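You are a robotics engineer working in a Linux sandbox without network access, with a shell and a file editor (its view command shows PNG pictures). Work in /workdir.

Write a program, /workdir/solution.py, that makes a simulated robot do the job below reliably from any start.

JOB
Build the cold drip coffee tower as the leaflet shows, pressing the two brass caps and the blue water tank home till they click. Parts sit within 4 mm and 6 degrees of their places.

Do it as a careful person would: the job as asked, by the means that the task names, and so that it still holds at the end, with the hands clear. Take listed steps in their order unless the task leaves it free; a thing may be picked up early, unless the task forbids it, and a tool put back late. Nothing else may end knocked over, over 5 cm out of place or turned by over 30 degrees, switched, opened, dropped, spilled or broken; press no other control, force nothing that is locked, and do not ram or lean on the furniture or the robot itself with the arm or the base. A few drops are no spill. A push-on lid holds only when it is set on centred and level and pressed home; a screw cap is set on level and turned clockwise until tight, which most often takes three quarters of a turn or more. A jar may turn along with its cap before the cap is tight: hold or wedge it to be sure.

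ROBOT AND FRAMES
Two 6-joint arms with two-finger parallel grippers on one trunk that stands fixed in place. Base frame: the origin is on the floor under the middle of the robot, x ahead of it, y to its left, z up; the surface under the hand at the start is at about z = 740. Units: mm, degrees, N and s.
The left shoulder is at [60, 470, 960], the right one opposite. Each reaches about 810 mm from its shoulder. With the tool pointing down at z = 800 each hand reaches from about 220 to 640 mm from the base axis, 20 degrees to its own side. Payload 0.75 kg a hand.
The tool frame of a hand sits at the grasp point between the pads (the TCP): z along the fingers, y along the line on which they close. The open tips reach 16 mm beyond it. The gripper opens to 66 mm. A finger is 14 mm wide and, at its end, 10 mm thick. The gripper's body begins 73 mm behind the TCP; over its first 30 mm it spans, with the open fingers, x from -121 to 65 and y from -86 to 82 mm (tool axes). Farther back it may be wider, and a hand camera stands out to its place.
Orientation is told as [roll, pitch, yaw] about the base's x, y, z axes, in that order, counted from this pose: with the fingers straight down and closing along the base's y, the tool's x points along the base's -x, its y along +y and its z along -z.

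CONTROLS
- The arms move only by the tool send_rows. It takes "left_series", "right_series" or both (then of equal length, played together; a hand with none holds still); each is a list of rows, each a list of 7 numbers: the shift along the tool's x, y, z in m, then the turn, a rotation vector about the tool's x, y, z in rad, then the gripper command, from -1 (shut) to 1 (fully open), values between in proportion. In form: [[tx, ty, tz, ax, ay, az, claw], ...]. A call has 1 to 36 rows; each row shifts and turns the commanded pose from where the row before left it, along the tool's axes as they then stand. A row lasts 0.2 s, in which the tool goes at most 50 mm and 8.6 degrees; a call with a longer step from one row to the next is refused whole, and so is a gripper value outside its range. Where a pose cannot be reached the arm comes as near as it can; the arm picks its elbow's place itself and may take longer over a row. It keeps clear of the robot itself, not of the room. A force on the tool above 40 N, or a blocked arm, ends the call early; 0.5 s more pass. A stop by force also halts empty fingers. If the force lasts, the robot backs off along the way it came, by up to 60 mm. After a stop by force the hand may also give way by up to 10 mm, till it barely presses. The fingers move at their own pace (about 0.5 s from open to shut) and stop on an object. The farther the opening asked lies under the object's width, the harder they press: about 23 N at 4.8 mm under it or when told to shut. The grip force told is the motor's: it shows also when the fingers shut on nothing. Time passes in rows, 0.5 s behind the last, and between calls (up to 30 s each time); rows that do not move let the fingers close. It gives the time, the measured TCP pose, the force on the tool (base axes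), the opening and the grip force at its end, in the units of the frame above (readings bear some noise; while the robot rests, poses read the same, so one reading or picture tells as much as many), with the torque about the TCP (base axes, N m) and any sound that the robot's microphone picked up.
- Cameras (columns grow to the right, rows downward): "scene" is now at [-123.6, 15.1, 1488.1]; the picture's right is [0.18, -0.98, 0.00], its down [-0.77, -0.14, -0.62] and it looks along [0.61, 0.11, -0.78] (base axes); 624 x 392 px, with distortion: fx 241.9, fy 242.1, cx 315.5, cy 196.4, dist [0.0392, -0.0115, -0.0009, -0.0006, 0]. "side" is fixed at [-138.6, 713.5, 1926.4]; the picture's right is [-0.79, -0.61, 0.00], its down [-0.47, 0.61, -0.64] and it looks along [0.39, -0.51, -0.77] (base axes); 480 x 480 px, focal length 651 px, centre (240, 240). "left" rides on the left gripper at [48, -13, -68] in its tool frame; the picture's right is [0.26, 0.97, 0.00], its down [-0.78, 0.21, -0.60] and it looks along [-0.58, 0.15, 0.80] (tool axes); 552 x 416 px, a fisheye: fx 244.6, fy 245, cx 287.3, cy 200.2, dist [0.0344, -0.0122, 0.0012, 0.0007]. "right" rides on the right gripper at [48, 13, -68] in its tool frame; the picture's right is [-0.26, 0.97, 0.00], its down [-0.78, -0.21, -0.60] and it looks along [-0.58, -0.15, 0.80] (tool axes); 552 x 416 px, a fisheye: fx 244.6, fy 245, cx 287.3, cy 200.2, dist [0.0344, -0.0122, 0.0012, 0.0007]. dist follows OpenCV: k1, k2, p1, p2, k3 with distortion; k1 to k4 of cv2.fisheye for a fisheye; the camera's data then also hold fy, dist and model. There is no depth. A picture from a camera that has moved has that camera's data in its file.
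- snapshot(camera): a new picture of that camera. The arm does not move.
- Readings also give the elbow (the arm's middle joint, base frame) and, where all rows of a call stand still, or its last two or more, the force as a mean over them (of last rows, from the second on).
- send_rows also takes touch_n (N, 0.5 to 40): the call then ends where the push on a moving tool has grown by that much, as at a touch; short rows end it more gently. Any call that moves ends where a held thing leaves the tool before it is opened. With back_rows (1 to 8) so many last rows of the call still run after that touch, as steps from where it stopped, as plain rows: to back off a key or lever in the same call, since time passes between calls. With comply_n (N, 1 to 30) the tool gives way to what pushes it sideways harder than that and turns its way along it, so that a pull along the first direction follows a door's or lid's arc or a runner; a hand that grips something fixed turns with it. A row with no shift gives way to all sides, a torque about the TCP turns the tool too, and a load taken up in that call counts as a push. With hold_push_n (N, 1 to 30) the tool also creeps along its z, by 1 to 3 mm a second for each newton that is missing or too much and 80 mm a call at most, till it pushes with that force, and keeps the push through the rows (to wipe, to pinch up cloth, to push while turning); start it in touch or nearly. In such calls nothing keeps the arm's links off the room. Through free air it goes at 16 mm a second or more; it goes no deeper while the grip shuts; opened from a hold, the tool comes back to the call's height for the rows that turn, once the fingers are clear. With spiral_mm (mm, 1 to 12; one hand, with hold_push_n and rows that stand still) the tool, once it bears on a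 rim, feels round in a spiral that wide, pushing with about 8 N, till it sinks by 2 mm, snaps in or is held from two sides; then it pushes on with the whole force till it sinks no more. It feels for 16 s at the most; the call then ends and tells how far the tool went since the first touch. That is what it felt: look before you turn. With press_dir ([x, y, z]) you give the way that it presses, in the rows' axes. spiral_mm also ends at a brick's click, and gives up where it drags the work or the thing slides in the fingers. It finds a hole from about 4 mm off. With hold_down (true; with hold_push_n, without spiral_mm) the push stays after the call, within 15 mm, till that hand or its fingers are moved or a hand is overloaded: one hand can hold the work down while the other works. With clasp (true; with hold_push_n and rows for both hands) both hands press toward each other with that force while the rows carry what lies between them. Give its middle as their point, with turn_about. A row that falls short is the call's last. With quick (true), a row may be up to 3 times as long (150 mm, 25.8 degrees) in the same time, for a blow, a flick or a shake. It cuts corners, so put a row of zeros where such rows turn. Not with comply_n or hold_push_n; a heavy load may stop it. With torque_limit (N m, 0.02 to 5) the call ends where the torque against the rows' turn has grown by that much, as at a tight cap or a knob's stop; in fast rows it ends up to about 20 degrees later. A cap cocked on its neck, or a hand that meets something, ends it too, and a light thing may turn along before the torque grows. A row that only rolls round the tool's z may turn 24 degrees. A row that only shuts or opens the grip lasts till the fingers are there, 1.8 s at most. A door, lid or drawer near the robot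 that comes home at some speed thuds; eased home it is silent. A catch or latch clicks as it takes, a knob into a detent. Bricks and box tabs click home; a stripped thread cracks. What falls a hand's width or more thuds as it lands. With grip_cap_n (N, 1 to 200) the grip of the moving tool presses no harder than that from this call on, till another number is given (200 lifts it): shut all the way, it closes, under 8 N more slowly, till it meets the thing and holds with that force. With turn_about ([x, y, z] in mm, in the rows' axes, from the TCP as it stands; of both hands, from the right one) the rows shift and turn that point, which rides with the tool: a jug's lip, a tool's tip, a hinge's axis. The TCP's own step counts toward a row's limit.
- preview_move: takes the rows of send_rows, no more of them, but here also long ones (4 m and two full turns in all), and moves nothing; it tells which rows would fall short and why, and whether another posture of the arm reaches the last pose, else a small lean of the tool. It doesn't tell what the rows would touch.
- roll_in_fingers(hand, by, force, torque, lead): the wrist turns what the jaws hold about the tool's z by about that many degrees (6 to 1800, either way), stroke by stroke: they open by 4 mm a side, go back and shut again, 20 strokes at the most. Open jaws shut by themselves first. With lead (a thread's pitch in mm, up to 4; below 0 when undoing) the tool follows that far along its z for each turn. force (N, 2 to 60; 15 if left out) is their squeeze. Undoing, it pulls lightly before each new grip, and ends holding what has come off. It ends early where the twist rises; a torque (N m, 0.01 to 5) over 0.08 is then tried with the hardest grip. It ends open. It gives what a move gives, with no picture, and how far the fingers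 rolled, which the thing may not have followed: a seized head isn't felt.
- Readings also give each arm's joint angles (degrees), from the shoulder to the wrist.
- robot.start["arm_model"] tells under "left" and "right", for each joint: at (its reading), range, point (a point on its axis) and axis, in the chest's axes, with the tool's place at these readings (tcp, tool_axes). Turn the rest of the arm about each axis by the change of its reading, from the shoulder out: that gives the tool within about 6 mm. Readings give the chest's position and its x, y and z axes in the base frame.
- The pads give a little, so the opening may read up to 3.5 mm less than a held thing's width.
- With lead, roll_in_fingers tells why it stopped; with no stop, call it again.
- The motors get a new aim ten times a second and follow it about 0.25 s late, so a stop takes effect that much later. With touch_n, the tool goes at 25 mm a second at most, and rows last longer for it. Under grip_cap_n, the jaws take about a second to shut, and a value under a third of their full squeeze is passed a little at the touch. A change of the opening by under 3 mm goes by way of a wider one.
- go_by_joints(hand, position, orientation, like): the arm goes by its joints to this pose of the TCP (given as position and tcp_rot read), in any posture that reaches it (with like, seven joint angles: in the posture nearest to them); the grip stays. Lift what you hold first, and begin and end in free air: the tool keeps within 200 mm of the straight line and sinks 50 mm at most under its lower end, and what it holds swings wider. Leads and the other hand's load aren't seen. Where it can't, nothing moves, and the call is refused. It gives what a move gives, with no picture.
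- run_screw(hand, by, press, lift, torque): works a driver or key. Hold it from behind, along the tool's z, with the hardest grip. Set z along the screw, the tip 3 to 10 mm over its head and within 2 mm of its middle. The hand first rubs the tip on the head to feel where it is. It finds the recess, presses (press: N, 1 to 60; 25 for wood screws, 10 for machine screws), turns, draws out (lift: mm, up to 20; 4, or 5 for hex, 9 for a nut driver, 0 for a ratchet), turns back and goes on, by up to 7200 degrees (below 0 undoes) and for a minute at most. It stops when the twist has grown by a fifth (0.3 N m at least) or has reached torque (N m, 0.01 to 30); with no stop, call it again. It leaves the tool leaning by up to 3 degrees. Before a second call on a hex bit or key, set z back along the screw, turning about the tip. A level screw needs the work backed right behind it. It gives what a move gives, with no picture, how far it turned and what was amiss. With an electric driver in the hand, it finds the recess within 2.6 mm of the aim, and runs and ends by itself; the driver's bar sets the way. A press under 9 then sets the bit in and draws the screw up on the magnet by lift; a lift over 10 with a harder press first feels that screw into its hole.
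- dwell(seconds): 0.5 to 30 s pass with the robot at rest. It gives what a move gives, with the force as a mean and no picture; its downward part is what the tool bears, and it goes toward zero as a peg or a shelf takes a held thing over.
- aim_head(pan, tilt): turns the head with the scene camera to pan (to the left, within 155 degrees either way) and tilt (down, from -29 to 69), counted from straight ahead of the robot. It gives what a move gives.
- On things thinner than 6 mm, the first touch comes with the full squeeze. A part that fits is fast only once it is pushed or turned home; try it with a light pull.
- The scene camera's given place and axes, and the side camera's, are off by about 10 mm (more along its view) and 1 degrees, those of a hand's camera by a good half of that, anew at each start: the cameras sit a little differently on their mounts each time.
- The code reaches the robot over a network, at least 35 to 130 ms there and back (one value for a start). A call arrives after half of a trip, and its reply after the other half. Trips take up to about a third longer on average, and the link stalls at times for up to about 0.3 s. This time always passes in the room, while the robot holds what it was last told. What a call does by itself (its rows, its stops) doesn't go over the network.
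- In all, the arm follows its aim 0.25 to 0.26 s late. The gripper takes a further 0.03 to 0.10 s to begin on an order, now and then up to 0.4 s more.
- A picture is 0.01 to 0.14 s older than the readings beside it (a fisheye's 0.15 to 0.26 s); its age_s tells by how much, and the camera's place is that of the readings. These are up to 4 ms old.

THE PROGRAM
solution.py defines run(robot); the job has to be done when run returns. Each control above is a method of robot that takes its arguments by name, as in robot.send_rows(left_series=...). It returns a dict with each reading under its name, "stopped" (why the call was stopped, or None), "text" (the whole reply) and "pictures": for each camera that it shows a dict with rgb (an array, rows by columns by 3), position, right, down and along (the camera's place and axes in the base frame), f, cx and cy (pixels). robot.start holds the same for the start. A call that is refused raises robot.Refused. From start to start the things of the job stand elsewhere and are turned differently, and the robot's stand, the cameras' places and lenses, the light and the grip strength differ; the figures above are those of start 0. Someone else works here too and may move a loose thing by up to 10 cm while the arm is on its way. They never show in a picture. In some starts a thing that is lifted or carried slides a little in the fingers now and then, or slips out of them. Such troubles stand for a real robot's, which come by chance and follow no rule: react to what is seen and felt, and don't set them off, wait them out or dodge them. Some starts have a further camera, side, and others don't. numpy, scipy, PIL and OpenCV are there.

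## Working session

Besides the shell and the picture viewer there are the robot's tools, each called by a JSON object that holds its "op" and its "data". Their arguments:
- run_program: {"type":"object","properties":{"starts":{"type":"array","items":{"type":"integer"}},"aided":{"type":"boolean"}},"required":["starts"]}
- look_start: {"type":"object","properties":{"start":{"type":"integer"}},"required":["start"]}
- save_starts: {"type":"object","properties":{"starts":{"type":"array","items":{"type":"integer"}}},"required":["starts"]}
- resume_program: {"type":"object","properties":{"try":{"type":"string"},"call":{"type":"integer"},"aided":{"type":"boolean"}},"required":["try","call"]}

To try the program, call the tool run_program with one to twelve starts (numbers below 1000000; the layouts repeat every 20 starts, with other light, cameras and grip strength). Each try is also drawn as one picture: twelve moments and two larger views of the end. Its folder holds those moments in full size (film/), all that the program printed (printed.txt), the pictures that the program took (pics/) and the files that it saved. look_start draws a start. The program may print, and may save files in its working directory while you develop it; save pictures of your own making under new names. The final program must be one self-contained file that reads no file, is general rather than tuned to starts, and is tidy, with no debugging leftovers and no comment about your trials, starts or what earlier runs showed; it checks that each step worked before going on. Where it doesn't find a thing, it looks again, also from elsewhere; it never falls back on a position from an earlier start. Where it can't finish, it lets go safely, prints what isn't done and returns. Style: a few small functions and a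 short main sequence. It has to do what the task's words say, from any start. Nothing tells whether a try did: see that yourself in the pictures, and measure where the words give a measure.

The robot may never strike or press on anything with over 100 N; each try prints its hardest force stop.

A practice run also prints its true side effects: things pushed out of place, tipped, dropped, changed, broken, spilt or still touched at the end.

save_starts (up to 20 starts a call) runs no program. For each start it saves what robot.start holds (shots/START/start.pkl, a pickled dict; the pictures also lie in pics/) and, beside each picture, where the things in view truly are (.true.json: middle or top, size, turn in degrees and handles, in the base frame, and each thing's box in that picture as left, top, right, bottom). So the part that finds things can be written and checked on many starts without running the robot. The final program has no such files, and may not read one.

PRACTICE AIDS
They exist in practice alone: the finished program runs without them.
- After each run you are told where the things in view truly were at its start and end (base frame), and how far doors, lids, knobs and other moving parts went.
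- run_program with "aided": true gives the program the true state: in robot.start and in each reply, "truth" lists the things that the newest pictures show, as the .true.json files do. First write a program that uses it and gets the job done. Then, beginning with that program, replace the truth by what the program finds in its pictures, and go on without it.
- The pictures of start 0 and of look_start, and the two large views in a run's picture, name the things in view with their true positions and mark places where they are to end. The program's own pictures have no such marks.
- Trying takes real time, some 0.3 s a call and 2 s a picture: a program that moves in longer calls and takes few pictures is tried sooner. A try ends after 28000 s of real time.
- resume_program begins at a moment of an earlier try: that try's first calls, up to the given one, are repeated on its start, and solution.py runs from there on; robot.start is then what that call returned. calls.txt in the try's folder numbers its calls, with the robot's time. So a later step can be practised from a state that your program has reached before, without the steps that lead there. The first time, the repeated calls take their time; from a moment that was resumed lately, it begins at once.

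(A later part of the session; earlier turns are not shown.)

```bash
cd /workdir; cat src/40_bench.py
```

```text
# ---------------------------------------------------------------- the robot and what it knows

# Poses of the left hand that show its half of the table (x, y, z, tilt and turn in degrees); the right hand mirrors them.
LOOKOUTS = np.array([(430, 60, 970, 0, -45), (300, 130, 970, -15, -35), (320, 130, 950, 45, -60), (450, 250, 970, -10, -25),
                     (540, 90, 970, 25, -35), (560, 300, 980, 15, -15), (480, 440, 970, 5, 0), (320, 400, 970, -15, -10)])


class Thing(Node):
    def __init__(self, belief, kind):
        super().__init__(belief)
        self.kind, self.placed, self.lost, self.origin = kind, False, False, None

    def lay(self, pose):
        """Takes the thing to lie loose at about this pose."""
        self.put(None, pose)
        self.waver(2.5)
        self.lost = False

    def leeway(self, mm):
        """The root of a covariance for the ways the thing can move: between the fingertips, in the tower or on the table."""
        pose, spin = self.pose(), 0 if self.kind.round else 0.4
        if self.parent and not isinstance(self.parent, Thing):
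            about, moves = self.parent.pose() @ shift(2, 0, 16 - self.kind.depth), spread((1, 0.25, 1), (0.3, 1.2, 0.3))
        elif self.parent or lean_of(pose) > 3 * DEG or pose[2, 3] > TABLE + 18:
            about, moves = pose @ shift(*self.kind.middle), spread(1, (1.2, 1.2, spin))
        else:
            about, moves = shift(*pose[:3, 3]), spread((1, 1, 0.1), (0.05, 0.05, spin))
        return adjoint(inverse(pose) @ about) * moves * mm

    def waver(self, mm):
        self.belief.fade(self.slot, 1, self.leeway(mm))

    def grasp(self, arm):
        """The fingers have shut on the thing, which centres it between them."""
        self.origin = self.pose()
        self.put(arm.hand, self.origin)
        self.local = shift(0, -apply(self.local, [0, 0, self.kind.pinch])[1], 0) @ self.local
        self.waver(1.5)

    def rest(self, parent, pose, mm, degrees):
        """Takes the thing to stand within about so far of a pose, in the tower or (with no parent) on the table."""
        self.put(parent, pose)
        self.shake(mm, degrees)

    def shake(self, mm, degrees):
        self.loosen(spread((mm, mm, 0.5 * mm), (degrees, degrees, 0 if self.kind.round else 0.4 * mm)))


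class Bench:
    def __init__(self, robot):
        self.link, self.belief, self.things, self.base = Link(robot), Belief(), [], None
        self.arms = self.link.arms = [Arm(self.link, name, self.belief) for name in ("left", "right")]
        self.table = SPOTS[0, 0, :2], SPOTS[-1, -1, :2]
        for arm in self.arms:
            self.measure(arm, arm.hand, fingers(arm.opening), [], reach=20)

    def other(self, arm):
        return self.arms[arm is self.arms[0]]

    def held(self, arm):
        return [thing for thing in self.things if thing.parent is arm.hand]

    def obstacles(self, *without):
        return [(thing.kind.shape, thing.pose()) for thing in self.things if thing not in without and not thing.lost]

    def screens(self, thing):
        """The things that may hide a thing."""
        return self.obstacles(thing, *(other for other in self.things if other.kind.clear))

    def measure(self, arm, node, shape, screens, leeway=None, guess=None, reach=15):
        """Seeks a shape in the arm's last picture, where it is expected or else within a leeway, and corrects the belief."""
        pose, back = node.pose(), inverse(arm.camera.pose())
        slopes = adjoint(inverse(pose)) @ (node.slopes() - arm.camera.slopes())
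        cov, screens = slopes @ self.belief.cov @ slopes.T, [(screen, back @ place) for screen, place in screens]
        fit = track(arm.picture, shape, back @ pose, cov, screens, None if guess is None else back @ guess, reach)
        if leeway is not None and fit.support < 0.8:
            wide = track(arm.picture, shape, back @ pose, cov + leeway @ leeway.T, screens, reach=50)
            if wide.support > max(fit.support + 0.1, 0.48) and wide.evidence > 1.2 * fit.evidence + 5:
                self.belief.fade(node.slot, 1, leeway)
                fit = wide
        if fit.good:
            self.belief.fuse(slopes, fit.information, fit.pull)
        return fit

    def look(self, arm, focus=None):
        """Takes a picture and measures all things near the camera. Returns the fit of the focus, which may have moved."""
        arm.picture, fits, others = self.link.picture(arm.name), {}, arm.jaws() + self.other(arm).body()
        for thing in sorted(self.things, key=lambda thing: thing is focus):
            to = (inverse(arm.camera.pose()) @ thing.pose())[:3, 3]
            if norm(to) < 450 and to[2] > 0 and not thing.lost and thing.kind not in FIXTURES:
                leeway = thing.leeway(8) if thing is focus and thing.parent in (None, arm.hand) else None
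                fits[thing] = self.measure(arm, thing, thing.kind.shape, others + self.screens(thing), leeway)
        return fits.get(focus, Fit())

    def travel(self, arm, pose, onward=None):
        if not arm.anchored:
            arm.anchor()
        held = self.held(arm)
        load = np.vstack([np.zeros((0, 3))] + [apply(t.local, hull.skin(10)) for t in held for hull in t.kind.shape.hulls])
        path = plan_route(arm, pose, load, self.obstacles(*held) + self.other(arm).body())
        if onward is None:
            arm.follow(path)
        else:
            arm.poise(pose, onward, path[:-1])

    def park(self, arm):
        home = shift(*arm.shoulder) @ shift(260, 0, 90) @ TOOL_DOWN
        if norm((home - arm.hand.pose())[:3, 3]) > 40:
            self.travel(arm, home)

    def watch(self, arm, thing, poses, span, eyes, busy=()):
        """Brings the arm's camera to where it would see the thing at some poses, clear of the busy shapes."""
        points = np.vstack([apply(pose, hull.skin(20)) for pose in poses for hull in thing.kind.shape.hulls])
        arm.grip, obstacles = OPEN, self.obstacles() + self.other(arm).body() + list(busy)
        self.travel(arm, plan_view(arm, points, span, obstacles, self.other(arm).body() + self.screens(thing), eyes))

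    def tour(self, arm, scatter):
        """Takes the arm round those of its lookouts that it can get to, and yields after a look from each."""
        side, arm.grip = 1 if arm.name == "left" else -1, OPEN
        self.park(self.other(arm))
        for x, y, z, tilt, yaw in LOOKOUTS + scatter * RANDOM.uniform(-1, 1, LOOKOUTS.shape) * [40, 40, 0, 10, 25]:
            with suppress(Trouble):
                self.travel(arm, shift(x, side * y, z) @ turn(2, side * yaw * DEG) @ turn(1, -tilt * DEG) @ TOOL_DOWN)
                self.look(arm)
                yield

    def view(self, arm):
        return View(arm.picture, arm.camera.pose(), arm.jaws() + self.other(arm).body() + self.obstacles())

    def calibrate(self, arm):
        """Finds the tower's base with an arm whose errors are not yet known."""
        base = self.base
        base.lost = True
        for scatter in (0, 1, 1):
            for _ in self.tour(arm, scatter):
                view = View(arm.picture, arm.camera.pose(), arm.jaws())
                rough = view.back @ find(BASE, [view], self.table, [])[0]
                jaws = [(shape, view.back @ pose) for shape, pose in arm.jaws()]
                fit = track(arm.picture, BASE.shape, rough, np.diag(spread(10, 4) ** 2), jaws, reach=20)
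                if fit.support < 0.7 or fit.count < 200:
                    continue
                pose = arm.camera.pose() @ fit.pose
                if arm is self.arms[0]:
                    base.put(None, shift(*pose[:2, 3], TABLE) @ turn(2, yaw_of(pose)))
                    base.loosen(spread((30, 30, 0.2), (0.05, 0.05, 8)))
                guess = max(pose @ spins(BASE), key=lambda pose: pose[:3, 0] @ base.pose()[:3, 0])
                base.lost = not self.measure(arm, base, BASE.shape, arm.jaws(), guess=guess, reach=3).good
                if not base.lost:
                    return
        raise Trouble("the base is nowhere to be seen")

    def survey(self):
        """Calibrates both arms on the base and finds all the other things."""
        self.base, shots = Thing(self.belief, BASE), []
        self.base.placed, self.things = True, [self.base]
        for arm in self.arms:
            self.calibrate(arm)
            shots += [(self.view(arm), self.base.pose()) for _ in self.tour(arm, 0)]
        for view, base in shots:
            view.back = view.back @ base @ inverse(self.base.pose())
        views, doubtful = [view for view, _ in shots], []
        self.table = table_top(views)
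        for kind in PARTS:
            pose, edges = find(kind, views, self.table, self.obstacles())
            thing = Thing(self.belief, kind)
            thing.lay(pose)
            self.things.append(thing)
            thing.lost = edges < kind.faint
            if edges < 1.3 * kind.faint or lean_of(pose) > 0:
                doubtful.append(thing)
            for view in views if not thing.lost else ():
                view.cover(kind.shape, pose)
        for thing in doubtful:
            if thing.kind not in FIXTURES:
                self.search(thing)

    def close_views(self, thing, span):
        """Views, from several sides, of where a thing is thought to be."""
        views, eyes = [], []
        near, far = sorted(self.arms, key=lambda arm: norm(arm.shoulder - thing.pose()[:3, 3]))
        for arm in (near, near, far):
            with suppress(Trouble):
                self.park(self.other(arm))
                self.watch(arm, thing, [thing.pose()], span, eyes)
                self.look(arm)
                views.append(self.view(arm))
                eyes.append(arm.camera.pose()[:3, 3])
        return views

    def search(self, thing):
        """Finds a thing anew: near where it was, else all over the table, and makes sure of it from close by."""
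        kind, thing.lost, views, toured = thing.kind, True, [], False
        for _ in range(5):
            before = apply(thing.pose(), kind.middle)
            views = views[-19:] + self.close_views(thing, 250)
            pose, edges = find(kind, views, self.table, self.obstacles())
            if edges < kind.faint:
                views += [self.view(arm) for arm in self.arms for _ in self.tour(arm, toured)]
                toured, (pose, edges) = True, find(kind, views, self.table, self.obstacles())
            elif norm(apply(pose, kind.middle) - before) < 50:
                return thing.lay(pose)
            thing.put(None, pose)
        raise Trouble(f"the {kind.name} is nowhere to be seen")
```

```bash
cd /workdir; cat src/00_head.py src/05_belief.py src/10_arm.py
```

```text
"""Builds the cold drip coffee tower with two camera-guided arms.

Lengths are in mm and angles in radians, unless a name says degrees. Poses are 4 x 4 matrices.
"""
import re
from contextlib import suppress
from dataclasses import dataclass
from functools import cache, cached_property, lru_cache
from itertools import product

import cv2
import numpy as np
from numpy.linalg import norm
from scipy.spatial import ConvexHull
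from scipy.spatial.transform import Rotation

DEG = np.pi / 180
TABLE = 740.0
UP = np.array([0.0, 0.0, 1.0])
RANDOM = np.random.default_rng(0)


class Trouble(Exception):
    """A step did not work."""


# ---------------------------------------------------------------- poses

def still(shape):
    return np.zeros(shape + (4, 4)) + np.eye(4)


def turn(axis, angle):
    """Pose(s) turned about the x, y or z axis (0, 1, 2)."""
    pose, i, j = still(np.shape(angle)), (axis + 1) % 3, (axis + 2) % 3
    pose[..., i, i] = pose[..., j, j] = np.cos(angle)
    pose[..., j, i] = np.sin(angle)
    pose[..., i, j] = -pose[..., j, i]
    return pose


def shift(x, y, z):
    """Shifted pose(s)."""
    pose = still(np.broadcast(x, y, z).shape)
    pose[..., 0, 3], pose[..., 1, 3], pose[..., 2, 3] = x, y, z
    return pose


def twist(step):
    """The pose for a shift and a rotation vector."""
    pose = shift(*step[:3])
    pose[:3, :3] = cv2.Rodrigues(np.array(step[3:6], float))[0]
    return pose


def untwist(pose):
    return np.r_[pose[:3, 3], Rotation.from_matrix(pose[:3, :3]).as_rotvec()]


def adjoint(pose):
    """Carries a small twist from a pose's own axes to its parent's."""
    axes = pose[:3, :3]
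    return np.block([[axes, np.cross(pose[:3, 3], axes.T).T], [np.zeros((3, 3)), axes]])


def inverse(pose):
    return np.linalg.inv(pose)


def apply(pose, points):
    """One point, or rows of points, moved by pose(s)."""
    if np.ndim(points) == 1:
        return pose[..., :3, :3] @ points + pose[..., :3, 3]
    return (pose[..., :3, :3] @ np.swapaxes(points, -1, -2) + pose[..., :3, 3:]).swapaxes(-1, -2)


def yaw_of(pose):
    return np.arctan2(pose[1, 0], pose[0, 0])


def lean_of(pose):
    return np.arccos(np.clip(pose[2, 2], -1, 1))


def spread(mm, degrees):
    """Standard deviations of a twist, each given as one number or three."""
    return np.r_[np.broadcast_to(mm, 3), np.broadcast_to(degrees, 3) * DEG]


TOOL_DOWN = turn(1, np.pi)
SMALL_TWISTS = np.array([twist(step) for step in 1e-4 * np.eye(7, 6)])


# ---------------------------------------------------------------- what is known, and how well

class Belief:
    """A Kalman filter over the errors of all poses and of the arms' calibration, six numbers for each."""

    def __init__(self, room=44):
        self.nudges, self.cov = [], np.zeros((6 * room, 6 * room))

    def add(self, nudge, deviations):
        """Takes on six numbers; nudge(step) corrects them."""
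        slot = slice(6 * len(self.nudges), 6 * len(self.nudges) + 6)
        self.nudges.append(nudge)
        self.fade(slot, 0, np.diag(deviations))
        return slot

    def fade(self, slot, keep, doubt):
        """Keeps a share of what is known of these numbers, and adds fresh doubt (a covariance's root)."""
        self.cov[slot] *= keep
        self.cov[:, slot] *= keep
        self.cov[slot, slot] += doubt @ doubt.T

    def fuse(self, slopes, information, pull):
        """Takes in a measurement of slopes @ errors, in information form."""
        cross = self.cov @ slopes.T
        gain = cross @ inverse(np.eye(6) + information @ slopes @ cross)
        self.cov -= gain @ information @ cross.T
        self.cov = (self.cov + self.cov.T) / 2
        for nudge, step in zip(self.nudges, (gain @ pull).reshape(-1, 6)):
            nudge(step)


class Node:
    """An uncertain pose, told from its parent's (or from the base frame)."""

    def __init__(self, belief, parent=None, local=np.eye(4), deviations=np.zeros(6)):
        self.belief, self.parent, self.local = belief, parent, local
        self.slot = belief.add(self.nudge, deviations)

    def nudge(self, step):
        self.local = self.local @ twist(step)

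    def pose(self):
        return self.parent.pose() @ self.local if self.parent else self.local

    def slopes(self):
        """This pose's twist, in the base frame, for each of the belief's numbers."""
        slopes = self.parent.slopes() if self.parent else np.zeros((6, len(self.belief.cov)))
        slopes[:, self.slot] += adjoint(self.pose())
        return slopes

    def put(self, parent, pose):
        """Starts afresh at a pose in the base frame, riding on parent."""
        self.parent, self.local = parent, inverse(parent.pose()) @ pose if parent else pose
        self.belief.fade(self.slot, 0, np.zeros((6, 6)))

    def loosen(self, deviations, about=None):
        """Adds doubt, told in the axes of a pose (if none: in level axes at the thing's own place)."""
        pose = self.pose()
        about = shift(*pose[:3, 3]) if about is None else about
        self.belief.fade(self.slot, 1, adjoint(inverse(pose) @ about) * deviations)
# ---------------------------------------------------------------- arms

UPPER_ARM, UPPER_BEND, FOREARM, HAND = np.hypot(300, 60), np.arctan2(60, 300), 300.0, 199.75
LOWEST = np.array([-170, -98, 22, -172, 4, -172]) * DEG
HIGHEST = np.array([170, 70, 172, 172, 122, 172]) * DEG
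OPEN = 66.0
BACKLASH = np.array([0.17, 0.12, 0.17, 0.0, 0.10, 0.18]) * DEG
FRICTION = np.array([0.17, 1.15, 0.35, 0.25, 0.3, 0.25]) * DEG
DROOP = np.array([0.0, 0.28, 0.13, 0.3, 0.3, 0.0]) * DEG  # of the motors, for each 100 mm of lever
RUN_UP = np.array([0.5, 0.6, 0.7, 1.0, 1.0, 1.0]) * DEG
STIFFNESS = np.array([60, 110, 150, 10, 37, 10])  # N m for a radian
WANDER = spread(1.5, 0.25)  # what the calibration leaves unexplained


class Link:
    """Calls the robot's controls, passes the readings on to the arms and keeps the sounds that the replies tell of."""

    def __init__(self, robot):
        self.robot, self.start, self.arms, self.sounds = robot, robot.start, [], []

    def call(self, control, **arguments):
        try:
            reply = getattr(self.robot, control)(**arguments)
        except self.robot.Refused as refusal:
            raise Trouble(f"a move was refused: {refusal}") from None
        self.sounds += re.findall(r"snap|pop", " ".join(re.findall(r"heard:.*", reply["text"])))
        for arm in self.arms:
            arm.note(reply)
        return reply

    def picture(self, camera):
        return Picture(self.robot.snapshot(camera=camera)["pictures"][camera])


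class Arm:
    """One arm: its geometry, where it truly is, and moves that allow for its joints' friction and play."""

    def __init__(self, link, name, belief):
        self.link, self.name, self.belief = link, name, belief
        side = 1 if name == "right" else -1
        self.signs = np.array([side, 1, 1, side, 1, side])
        self.shoulder = np.add(link.start["chest position"], link.start["arm_model"][name]["point"][1])
        self.offset = np.zeros(6)       # true joint angles less their readings
        self.sag = np.zeros(6)          # how the links bend, for each 100 mm of lever
        self.ways = np.ones(6)          # which way each joint moved last
        self.trim = np.zeros((2, 6))    # learnt part of the command's lead, going down and going up
        self.offset_slot = belief.add(self.offset.__iadd__, np.array([2.2, 1.5, 1.5, 3.5, 2.2, 3.5]) * DEG)
        self.sag_slot = belief.add(self.sag.__iadd__, np.array([0, 0.15, 0.15, 0.2, 0.2, 0]) * DEG)
        self.hand = Node(belief, self, deviations=WANDER)
        self.grip, self.read = OPEN, np.zeros(6)
        self.note(link.start)
        self.command, self.anchored = self.read.copy(), False
        view = link.start["pictures"][name]
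        self.picture, camera = Picture(view), shift(*view["position"])
        camera[:3, :3] = Rotation.from_matrix(np.c_[view["right"], view["down"], view["along"]]).as_matrix()
        self.camera = Node(belief, self.hand, inverse(self.tool(self.read)) @ camera, spread(4, 0.7))

    def frames(self, q):
        """Poses of the shoulder, elbow, wrist and tool for joint angles (..., 6)."""
        q = np.moveaxis(np.asarray(q), -1, 0)
        shoulder = shift(*self.shoulder) @ turn(2, q[0]) @ turn(1, q[1])
        elbow = shoulder @ shift(60, 0, 300) @ turn(1, q[2] - np.pi / 2)
        wrist = elbow @ shift(FOREARM, 0, 0) @ turn(0, q[3]) @ turn(1, q[4])
        return shoulder, elbow, wrist, wrist @ turn(0, q[5]) @ shift(HAND, 0, 0) @ turn(1, np.pi / 2)

    def tool(self, q):
        return self.frames(q)[3]

    def jacobian(self, q):
        """Tool motion, in the tool's own axes, for each joint."""
        step = inverse(self.tool(q)) @ self.tool(q + 1e-5 * np.eye(6))
        return np.c_[step[:, :3, 3], step[:, 2, 1], step[:, 0, 2], step[:, 1, 0]].T / 1e-5

    def solve(self, hand):
        """True joint angles for hand pose(s), elbow up and wrist bent down; NaN where out of reach."""
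        tool = hand @ inverse(self.hand.local)
        to = tool[..., :3, 3] - HAND * tool[..., :3, 2] - self.shoulder
        span = norm(to, axis=-1)
        with np.errstate(invalid="ignore"):
            bend = np.arccos((span ** 2 - UPPER_ARM ** 2 - FOREARM ** 2) / (2 * UPPER_ARM * FOREARM))
        lean = np.arccos(to[..., 2] / span) - np.arctan2(FOREARM * np.sin(bend), UPPER_ARM + FOREARM * np.cos(bend))
        waist = np.arctan2(to[..., 1], to[..., 0])
        w = turn(1, np.pi / 2 - lean - bend) @ turn(2, -waist) @ tool @ turn(1, -np.pi / 2)
        roll, spin = np.arctan2(w[..., 1, 0], -w[..., 2, 0]), np.arctan2(w[..., 0, 1], w[..., 0, 2])
        pitch = np.arccos(np.clip(w[..., 0, 0], -1, 1))
        q = np.stack([waist, lean - UPPER_BEND, bend + UPPER_BEND, roll, pitch, spin], -1)
        return np.where(((q - self.offset > LOWEST) & (q - self.offset < HIGHEST)).all(-1, keepdims=True), q, np.nan)

    def levers(self, q):
        """The lever of the hand's weight about each joint, in units of 100 mm."""
        heights = (self.tool(q + 1e-5 * np.eye(7, 6)) @ [0, 0, -110, 1])[:, 2]
        return (heights[:6] - heights[6]) / 1e-3

    def bend(self, q):
        """True joint angles less their readings, play aside."""
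        return self.offset - self.sag * self.levers(q)

    @property
    def q(self):
        return self.read + self.bend(self.read) - self.ways * BACKLASH

    def pose(self):
        return self.tool(self.q)

    def jaws(self):
        return [(fingers(self.opening), self.hand.pose())]

    def body(self):
        """The shapes of the hand, the forearm and the upper arm, with their poses."""
        shoulder, elbow, _, _ = self.frames(self.q)
        return [(fingers(self.opening) + PALM, self.hand.pose()), (TUBE, elbow @ turn(1, np.pi / 2)), (TUBE, shoulder @ turn(1, UPPER_BEND))]

    def slopes(self):
        slopes = np.zeros((6, len(self.belief.cov)))
        slopes[:, self.offset_slot] = adjoint(self.pose()) @ self.jacobian(self.q)
        slopes[:, self.sag_slot] = -slopes[:, self.offset_slot] * self.levers(self.read)
        return slopes

    def note(self, reply):
        """Takes in the readings of a reply."""
        name = self.name
        q = np.radians(reply[name + "_joint angles"])[[0, 1, 3, 4, 5, 6]] * self.signs
        told = shift(*reply[name + "_position"])
        told[:3, :3] = Rotation.from_euler("xyz", reply[name + "_tcp_rot"], degrees=True).as_matrix()
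        weight = np.array([1 / 200] * 3 + [1] * 3)
        jacobian, miss = self.jacobian(q) * weight[:, None], untwist(inverse(self.tool(q)) @ told @ TOOL_DOWN) * weight
        q = q + np.linalg.solve(jacobian.T @ jacobian + np.eye(6), jacobian.T @ miss)
        moved = norm(q - self.read) / DEG
        keep = np.exp(-(moved / 60) ** 2 - min(moved, 3) / 150)
        self.hand.local = twist(keep * untwist(self.hand.local))
        self.belief.fade(self.hand.slot, keep, np.diag(np.sqrt(1 - keep ** 2) * WANDER))
        self.read, self.opening, self.force = q, reply[name + "_opening"], np.array(reply[name + "_force"])

    def reading(self, q, ways):
        """What the joints read when they have come to these true angles, moving those ways."""
        return q - self.bend(q - self.offset) + ways * BACKLASH

    def aim(self, q, ways):
        """The command that brings the joints to these true angles, moving those ways."""
        read = self.reading(q, ways)
        return read + DROOP * self.levers(read) + ways * FRICTION + (1 - ways) / 2 * self.trim[0] + (1 + ways) / 2 * self.trim[1]

    def anchor(self):
        """Gives the motors a known aim close to where they stand. That may be refused near the other arm."""
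        self.command, self.anchored = np.clip(self.read + DROOP * self.levers(self.read), LOWEST, HIGHEST), False
        pose, like = self.tool(self.command), np.degrees(self.command * self.signs)
        with suppress(Trouble):
            self.link.call("go_by_joints", hand=self.name, position=pose[:3, 3].tolist(), like=np.insert(like, 2, 0).tolist(),
                           orientation=Rotation.from_matrix((pose @ TOOL_DOWN)[:3, :3]).as_euler("xyz", degrees=True).tolist())
            self.anchored = True

    def send(self, commands):
        """Plays commanded joint angles as rows."""
        rows = []
        for command in commands:
            poses = self.tool(np.linspace(self.command, command, 11))
            steps = np.array([untwist(step) for step in inverse(poses[:-1]) @ poses[1:]])
            count = int(max(norm(steps[:, :3], axis=1).max() / 4.2, norm(steps[:, 3:], axis=1).max() / (0.75 * DEG))) + 1
            poses = self.tool(np.linspace(self.command, command, count + 1))
            rows += [[*(untwist(inverse(a) @ b) * [1e-3, 1e-3, 1e-3, 1, 1, 1]), 2 * self.grip / OPEN - 1]
                     for a, b in zip(poses, poses[1:])]
            self.command = command
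        for first in range(0, len(rows), 36):
            reply = self.link.call("send_rows", **{self.name + "_series": rows[first:first + 36]})
            if reply["stopped"] or "out of reach" in reply["text"]:
                self.anchor()
                raise Trouble(reply["stopped"] or "the hand fell short")

    def follow(self, path):
        """Moves through true joint angles, one a row, leading each joint by its friction."""
        here, commands = self.q, []
        for q in path:
            moving = np.abs(q - here) > 0.04 * DEG
            ways = np.where(moving, np.sign(q - here), self.ways)
            if (ways != self.ways)[1:3].any():
                commands.append(self.aim(here, 0.9 * ways + 0.1 * self.ways))
            here, self.ways = np.where(moving, q, here), ways
            commands.append(self.aim(here, ways))
        self.send(commands)

    def line(self, goal, step):
        """Joint angles along the straight line from the hand to a pose."""
        start = self.hand.pose()
        whole = untwist(inverse(start) @ goal)
        count = int(max(norm(whole[:3]), 100 * norm(whole[3:])) / step) + 1
        path = self.solve(np.array([start @ twist(whole * (k + 1) / count) for k in range(count)]))
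        if np.isnan(path).any():
            raise Trouble("the way is out of reach")
        return path

    def poise(self, pose, onward, path=()):
        """Comes to a pose with every joint already moving the way that it must go on."""
        q, further = self.solve(pose), self.solve(onward)
        if np.isnan(q + further).any():
            raise Trouble("the place is out of reach")
        ways = np.where(np.abs(further - q) > 0.15 * DEG, np.sign(further - q), self.ways)
        back = q - ways * RUN_UP
        self.follow([*path, back, back, (back + q) / 2, q, q])
        self.learn(q)

    def learn(self, q):
        """Corrects the commands' lead by what the joints have missed these true angles."""
        miss = np.clip(self.reading(q, self.ways) - self.read, -DEG / 2, DEG / 2)
        self.trim[(self.ways > 0).astype(int), np.arange(6)] += 0.5 * miss

    def lift(self, kind):
        self.follow(self.line(raised(kind, self.hand.pose()), 6))

    def relax(self):
        """Takes the push off whatever the hand touches."""
        self.send([self.read + DROOP * self.levers(self.read)])

    def set_grip(self, opening):
        self.grip = opening
        self.send([self.command])

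    def lean_on(self, force, rows=4):
        """Commands that raise the push at the hand, by a force in the base frame, without moving it aside."""
        torques = self.jacobian(self.q)[:3].T @ self.pose()[:3, :3].T @ force / 1000
        return list(np.linspace(self.command, self.command + torques / STIFFNESS, rows + 1)[1:])
```

```bash
cd /workdir; cat src/30_plan.py src/15_kinds.py
```

```text
# ---------------------------------------------------------------- planning

def gaps(points, obstacles, most=40):
    """How far each set of points (sets, points, 3) stays from the table, the robot's platform, the walls and the obstacles."""
    x, y, z = np.ascontiguousarray(np.moveaxis(points, -1, 0), np.float32)
    mounts = np.maximum(np.sqrt((x - 60) ** 2 + (abs(y) - 470) ** 2) - 90, z - 1020)
    gap = np.minimum(np.minimum(mounts, np.maximum(x - 172, z - 840)).min(1), most)
    low, high = (np.array([end(values, 1) for values in (x, y, z)]).T for end in (np.min, np.max))
    gap = np.min([gap, low[:, 2] - TABLE, 890 - high[:, 0], 610 - high[:, 1], 610 + low[:, 1]], 0)
    for shape, pose in obstacles:
        corners = np.float32(apply(pose, shape.corners))
        least, greatest = corners.min(0) - most, corners.max(0) + most
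        near = np.flatnonzero(((low < greatest) & (high > least)).all(1) & (gap > -5))
        sets, which = np.nonzero(np.all([(values[near] > a) & (values[near] < b) for values, a, b in zip((x, y, z), least, greatest)], 0))
        if len(sets):
            own = apply(np.float32(inverse(pose)), points[near[sets], which])
            np.minimum.at(gap, near[sets], np.min([hull.heights(own).max(0) for hull in shape.hulls], 0).astype(gap.dtype))
    return gap


def hand_points(opening):
    return HAND_SKIN + np.outer(HAND_SPREAD * opening, [0, 1, 0])


def room_for(kind):
    """The opening that passes round a thing."""
    return min(kind.width + 22, OPEN)


def strain(q):
    """How awkward joint angles are: outstretched, near a limit or the wrist's singular point, or twisted."""
    spare = np.minimum((q - LOWEST) / DEG - [4, 4, 3, 4, 3, 4], (HIGHEST - q) / DEG - [4, 0.8, 4, 4, 4, 4])
    near = np.maximum(1 - spare / [16, 10, 24, 16, 16, 16], 0)
    cost = 5 * (near ** 2).sum(-1) + (q[..., 3] / (90 * DEG)) ** 2 + (q[..., 5] / (150 * DEG)) ** 2
    return np.where((spare > 0).all(-1), cost, np.inf)


def grips(kind, headroom):
    """The ways to hold a kind so high above the table, as hand poses in its own axes, and a cost for each."""
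    tilts = np.arange(-kind.tilts[1], kind.tilts[1] + 1, 3 if kind.round else 7)
    tilts, leans = np.array(list(product(tilts, [0] if kind.round else [-16, -8, 0, 8, 16]))).T
    depths = min(kind.depth, headroom - 2.5) + kind.width / 2 * np.abs(np.sin(leans * DEG))
    poses = shift(0, 0, kind.pinch) @ turn(0, leans * DEG) @ turn(1, -tilts * DEG) @ TOOL_DOWN @ shift(-2, 0, depths - 16)
    return poses, ((tilts - 15) / 40) ** 2 + (leans / 10) ** 2


def spins(kind):
    return turn(2, np.arange(0, 360, 10 if kind.round else 180) * DEG)


def raised(kind, hand):
    """The hand lifted till its open fingers are clear of the thing, or the held thing is clear of its place."""
    return shift(0, 0, max(min(kind.height - kind.pinch, 20) + kind.depth, kind.entry) + 18) @ hand


def visit_costs(arm, kind, hands, obstacles):
    """What it costs to take or leave a thing with the hand at each pose: infinite where it can't be done."""
    stations = np.stack([hands, raised(kind, hands)], -3)
    q = arm.solve(stations)
    costs = strain(q - arm.offset).mean(-1) + (np.ptp(q[..., 3], axis=-1) / (20 * DEG)) ** 2
    costs = np.where(np.isnan(costs), np.inf, costs)
    able = np.isfinite(costs)
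    if able.any():
        poses, points = np.float32(stations[able].reshape(-1, 4, 4)), np.float32(hand_points(room_for(kind)))
        tips, rest = (gaps(apply(poses, points[some]), obstacles, 20) for some in (points[:, 2] > -20, points[:, 2] <= -20))
        forearm = gaps(apply(np.float32(arm.frames(q[able].reshape(-1, 6))[1]), np.float32(FOREARM_SKIN)), obstacles, 26)
        gap = np.min([tips + 4, rest, forearm - 6], 0).reshape(-1, 2).min(1)
        costs[able] += np.where(gap > 4, (np.maximum(20 - gap, 0) / 7) ** 2, np.inf)
    return costs


@dataclass
class Spot:
    """A place on the bare table."""
    place: np.ndarray
    drop: float = 0
    supports: tuple = ()

    def pose(self):
        return self.place


@dataclass
class Carry:
    """A way to take a thing somewhere: the arm, its hand's pose in the thing's axes, and the thing's goal."""
    cost: float
    arm: Arm = None
    grip: np.ndarray = None
    goal: Spot = None


def carry_costs(arm, kind, pose, holds, obstacles):
    """The least cost of each hold at a pose of the thing, and the turn about its axis that gives it."""
    hands = pose @ spins(kind) @ holds[:, None]
    costs = visit_costs(arm, kind, hands, obstacles)
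    if lean_of(pose) > 20 * DEG:
        costs += (hands[..., 2, 1] / 0.1) ** 2
    return costs.min(1), spins(kind)[costs.argmin(1)]


def plan_carry(arms, kind, start, goal, obstacles):
    """The cheapest way for one of the arms to carry a thing from a pose to a goal."""
    end, best = shift(0, 0, goal.drop) @ goal.pose(), Carry(np.inf)
    holds, costs = grips(kind, min(apply(pose, [0, 0, kind.pinch])[2] for pose in (start, end)) - TABLE)
    for arm in arms:
        taking, spin = carry_costs(arm, kind, start, holds, obstacles)
        able = np.flatnonzero(costs + taking < best.cost)
        if len(able):
            total = (costs + taking)[able] + carry_costs(arm, kind, end, holds[able], obstacles)[0]
            if total.min() < best.cost:
                best = Carry(total.min(), arm, (spin @ holds)[able[total.argmin()]], goal)
    return best


def free_spots(arms, kind, table, obstacles):
    """A few spots on the table with room for a kind, those that both arms reach best first."""
    places, radius = np.array(list(product(range(300, 600, 15), range(-330, 331, 15), [TABLE + 100])), float), 55 if kind.round else 100
    ring = [(r * np.cos(a), r * np.sin(a), z) for r, a, z in product(np.linspace(10, radius, 4), np.arange(16) * np.pi / 8, (6, 28))]
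    free = gaps(places[:, None] + ring, [(shape, shift(0, 0, 100) @ pose) for shape, pose in obstacles])
    far = np.max([norm(places[:, :2] - arm.shoulder[:2], axis=1) for arm in arms], 0)
    merit, spots = np.where((free > 0) & within(table, places, radius), np.minimum(free, 25) * 3 - far, -np.inf), []
    while len(spots) < 5 and np.isfinite(merit.max()):
        place = places[merit.argmax()]
        merit[norm(places - place, axis=1) < 70] = -np.inf
        spots += [Spot(shift(place[0], place[1], TABLE) @ turn(2, yaw * DEG)) for yaw in ([0] if kind.round else [0, 45, 90, 135])]
    return spots


def plan_relay(arms, kind, start, goal, table, obstacles):
    """The first of two carries that take a thing to its goal by way of a free spot on the table."""
    best = Carry(np.inf)
    for spot in free_spots(arms, kind, table, obstacles):
        first = plan_carry(arms, kind, start, spot, obstacles)
        if first.cost < best.cost:
            first.cost += plan_carry(arms, kind, spot.pose(), goal, obstacles).cost
            best = min(best, first, key=lambda carry: carry.cost)
    return best


def unseen(arm, hand, points, screens):
    """The share of the points that the camera would not see, with the hand at a pose."""
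    camera = hand @ arm.camera.local
    covered = [hidden(apply(inverse(pose), points), apply(inverse(pose), camera[:3, 3]), shape, grow)
               for shape, pose, grow in [(fingers(OPEN), hand, 2)] + [(*screen, 0) for screen in screens]]
    return np.any([~arm.picture.shows(arm.picture.project(apply(inverse(camera), points))), *covered], 0).mean()


def plan_view(arm, points, span, obstacles, screens, eyes):
    """A pose of the hand from which its camera sees the points from about a span away, and from another side than eyes."""
    middle = points.mean(0)
    turns, dips, spans, aims = np.array(list(product(np.arange(-180, 180, 12), (0, 10, 20, 35, 50, 65), (130, 160, 200, 250, 320, 400), (68, 80, 92)))).T
    hands = (shift(*middle) @ turn(2, turns * DEG) @ turn(1, dips * DEG) @ shift(-spans, 0, 0) @ turn(1, -aims * DEG) @ TOOL_DOWN
             @ shift(*-arm.camera.local[:3, 3]))
    costs = strain(arm.solve(hands) - arm.offset) + np.abs(spans - span) / 60 + ((dips - 10) / 30) ** 2 + (aims - 68) / 50
    for eye in eyes:
        costs += 6 * np.cos(turns * DEG - np.arctan2(*(middle - eye)[1::-1])) ** 2
    able, best = np.flatnonzero(np.isfinite(costs)), (np.inf, None)
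    gap = gaps(body_points(arm, arm.solve(hands[able]), np.zeros((0, 3))), obstacles)
    costs[able] += np.where(gap > 18, (40 - gap) / 5, np.inf)
    for k in np.argsort(costs):
        if costs[k] < best[0]:
            best = min(best, (costs[k] + 15 * unseen(arm, hands[k], points, screens), hands[k]), key=lambda pair: pair[0])
    if best[1] is None:
        raise Trouble("there is no place to look from")
    return best[1]


def body_points(arm, path, load):
    """Points on the hand, its load and the forearm, for each set of joint angles."""
    _, elbow, _, tool = arm.frames(path)
    return np.float32(np.concatenate([apply(tool, np.vstack([hand_points(arm.grip), load])), apply(elbow, FOREARM_SKIN)], 1))


def paced(arm, stops, step):
    """Joint angles through the stops, so that the hand goes about a step at a time, and gently at the ends."""
    fine = np.vstack([np.linspace(a, b, 20) for a, b in zip(stops, stops[1:])])
    lengths = np.maximum(norm(np.diff(arm.tool(fine)[:, :3, 3], axis=0), axis=1), 280 * np.abs(np.diff(fine, axis=0)).max(1))
    along = np.r_[0, np.cumsum(lengths)]
    share = np.linspace(0, 1, int(1.3 * along[-1] / step) + 3)[1:]
    share -= 0.45 * np.sin(2 * np.pi * share) / (2 * np.pi)
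    return np.array([np.interp(share * along[-1], along, angles) for angles in fine.T]).T


def plan_route(arm, goal, load, obstacles):
    """Joint angles that bring the hand and its load to a pose, well clear of everything."""
    ends = np.array([arm.hand.pose(), goal])
    first, last = arm.q, arm.solve(goal)
    if np.isnan(last).any():
        raise Trouble("the place is out of reach")
    least = min(gaps(body_points(arm, np.array([first, last]), load), obstacles).min() - 3, 10)
    best = (np.inf, None)
    for attempt in range(200):
        inward = (arm.shoulder - ends[:, :3, 3]) * [1, 1, 0]
        moves = (RANDOM.uniform(0, 1, (2, 1)) * UP + RANDOM.uniform(-0.1, 0.7, (2, 1)) * inward / norm(inward, axis=1, keepdims=True)
                 + RANDOM.normal(0, 0.1, (2, 3))) * min(30 * attempt, 250)
        stops = np.array([first, *arm.solve(shift(*moves.T) @ ends), last]) if attempt else np.array([first, last])
        stops = stops[~np.isnan(stops).any(1)]
        path = paced(arm, stops, 20)
        gap = gaps(body_points(arm, path, load), obstacles)
        crowding = np.sum((np.maximum(35 - gap, 0) / 10) ** 2)
        if gap.min() > least and len(path) / 3 + crowding < best[0]:
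            best = (len(path) / 3 + crowding, stops)
        if best[1] is not None and (attempt > 25 or gap.min() > 35):
            return paced(arm, best[1], 32)
    raise Trouble("there is no clear way")
# ---------------------------------------------------------------- the things on the table

@lru_cache(8)
def fingers(opening):
    """Both fingers, in the tool's axes."""
    shape = Shape()
    for side in (1, -1):
        tip, waist, knuckle, root = (
            [(x, side * (opening / 2 + y), z) for x, y in ((far, inner), (near, inner), (near, outer), (far, outer))]
            for far, near, inner, outer, z in ((-3, 7, 0, 1.6, 16), (-14, 13.4, 3.15, 15.9, -16),
                                               (-20, 24, 4.5, 23, -33), (-33, 24, 6, 30, -72)))
        edges = ((tip[0], tip[1]), *list(zip(tip, waist))[:3])
        shape += Shape((Hull(tip + waist), Hull(waist + knuckle + root)), edges)
    return shape


PALM = (block((-25, 25), (-86, 86), (-107, -73)) + block((25, 66), (-35, 35), (-102, -66))
        + block((-125, -25), (-30, 30), (-140, -95)) + lathe((38, -235), (38, -107)))
TUBE = lathe((38, 0), (38, 330))


def hand_skin():
    """Points on the hand, and by how much of the opening each moves along y."""
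    finger = [[(x, y, z) for x in xs for y in ys] for xs, ys, z in (
        ((-6, 8), (0, 8), 16), ((-14, 14), (2, 16), -16), ((-20, 24), (4, 23), -33), ((-33, 24), (6, 30), -72))]
    finger = np.vstack([Hull(low + high).skin(step) for low, high, step in zip(finger, finger[1:], (6, 9, 11))])
    body = np.vstack([hull.skin(14) for hull in PALM.hulls])
    return np.vstack([finger, finger * [1, -1, 1], body]), np.repeat([0.5, -0.5, 0], [len(finger), len(finger), len(body)])


HAND_SKIN, HAND_SPREAD = hand_skin()
FOREARM_SKIN = apply(turn(1, np.pi / 2), TUBE.hulls[0].skin(20))


@dataclass(eq=False)
class Kind:
    """A kind of thing: how it looks, and how it is handled."""
    name: str
    shape: Shape
    tint: tuple             # logs of red to green, blue to green and green, against the table's; and their spread
    width: float = 0        # between the fingers
    pinch: float = 0        # height of the grip
    depth: float = 8        # how far the fingertips pass that height
    entry: float = 0        # how deep it goes into its place
    tilts: tuple = (0, 70)  # of the hand from the thing's axis, in degrees
    lifts: tuple = (0,)     # heights above the table at which it may be found
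    round: bool = True
    clear: bool = False

    def __post_init__(self):
        self.corners = self.shape.corners
        self.height, self.size = self.corners[:, 2].max(), int(np.ptp(self.corners, axis=0).max())
        self.middle = (self.corners.min(0) + self.corners.max(0)) / 2
        self.faint = 0.22 if self.clear else 0.32  # the least edge support for taking it as found


def shelf(hole):
    return slab(180, 56, 0, 9) + rings((5.5, 9), x=72) + rings((5.5, 9), x=-72) + rings((hole, 9))


def marks(radius, *heights):
    return rings(*((radius + 0.1, z + side) for z in heights for side in (-0.6, 0.6)))


DARK = ((0.28, -0.18, -0.8), (0.06, 0.08, 0.22))
PALE = ((0.14, -0.28, 0.0), (0.04, 0.06, 0.17))
BRASS = ((0.23, -0.72, -0.18), (0.06, 0.17, 0.35))
WHITE = ((0.0, -0.01, 0.38), (0.03, 0.03, 0.13))
STEEL = ((0.0, 0.02, 0.0), (0.03, 0.03, 0.5))
GLASS = ((-0.01, 0.01, 0.06), (0.03, 0.03, 0.15))
AMBER = ((0.17, -0.16, -0.1), (0.06, 0.08, 0.15))
BLUE = ((-0.14, 0.11, 0.0), (0.05, 0.04, 0.15))
PRINT = ((0.03, -0.04, 0.15), (0.06, 0.08, 0.35))

PIN = ((4.4, 20), (4.4, 37.7))
BASE = Kind("base", slab(200, 110, 4, 8.5) + slab(194.6, 104.6, 8.5, 20) + lathe(*PIN, x=72) + lathe(*PIN, x=-72)
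            + lathe((34, 20), (34, 26.6)) + rings((30.1, 26.6)), DARK, lifts=(4,), round=False)
BEAKER = Kind("beaker", lathe((28, 0), (28, 70)) + rings((25.7, 70)) + marks(28, 25, 45, 65.1), GLASS, 56, 52, 10, 7, clear=True)
DARK_POST = Kind("dark post", lathe((10.4, 0), (10.4, 92), (4.6, 92), (4.6, 117), (3.3, 119)), DARK,
                 21, 70, 12, 18, (0, 85), (0, 12))
PALE_POST = Kind("pale post", lathe((10.4, 0), (10.4, 80), (4.6, 80), (4.6, 89), (3.45, 89), (3.45, 98.5), (2.1, 100)), PALE,
                 21, 60, 12, 18, (0, 85), (0, 12))
DARK_SHELF = Kind("dark shelf", shelf(18.5), DARK, 56, 4.5, 7, 27, lifts=(0, 14), round=False)
PALE_SHELF = Kind("pale shelf", shelf(10.5), PALE, 56, 4.5, 7, 20, lifts=(0, 14), round=False)
FUNNEL = Kind("funnel", lathe((15.8, 0), (17.7, 2.6), (17.7, 18), (26, 18), (26, 60)) + rings((22.6, 60)), AMBER,
              52, 45, 10, 18, clear=True)
FILTER = Kind("filter", lathe((21.5, 0), (21.5, 2.5), (2.9, 2.5), (2.9, 15), (5.9, 15), (5.9, 26.4), (4.8, 28)), STEEL,
              12, 23, 5.5, 16, (0, 30))
DISH = Kind("dish", lathe((20.7, 0), (21.8, 2), (21.8, 7), (27.5, 7), (27.5, 17)), WHITE, 55, 13, 6, 7)
CAP = Kind("cap", lathe((11, 0), (11, 12), (9.6, 16.3), (4.8, 20)), BRASS, 22, 9, 5, 11)
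NOZZLE = Kind("nozzle", lathe((1.8, 0), (1.8, 8.5), (9.4, 8.5), (9.4, 18.5), (17.6, 18.5), (17.6, 34)) + rings((11.2, 34)), BRASS,
              36, 28, 6, 10)
TANK = Kind("tank", lathe((9, 0), (9, 11.5), (24.5, 11.5), (29, 19), (29, 72)) + rings((26.4, 72)) + marks(29, 36.2, 56.2), BLUE,
            58, 50, 10, 12, clear=True)
LID = Kind("lid", lathe((22.7, 0), (22.7, 7.8), (29, 7.8), (29, 12.8), (8.4, 12.8), (8.4, 24.2), (7.2, 26)), DARK, 17.5, 21, 5, 8)
EASEL = prism([(-214, 0, 0), (214, 0, 0), (214, 143, 260), (-214, 143, 260)], [(-214, 160, 0), (214, 160, 0), (214, 150, 260), (-214, 150, 260)])
LEAFLET = Kind("leaflet", Shape(EASEL.hulls, EASEL.edges[:4]), PRINT, round=False)
STAND = Kind("stand", slab(171, 60, 0, 22.5), WHITE, round=False)
RACK = Kind("rack", slab(230, 50, 0, 12), WHITE, round=False)
RAILS = Kind("rails", block((-52, -38), (-86, 86), (0, 14)) + block((38, 52), (-86, 86), (0, 14)) + slab(76, 14, 0, 9),
             ((0.19, -0.27, -0.3), (0.05, 0.07, 0.25)), round=False)

FIXTURES = [LEAFLET, STAND, RACK, RAILS]
PARTS = [LEAFLET, DARK_SHELF, PALE_SHELF, RAILS, STAND, DARK_POST, DARK_POST, PALE_POST, PALE_POST, RACK,
         DISH, LID, NOZZLE, CAP, CAP, FUNNEL, TANK, FILTER, BEAKER]
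```

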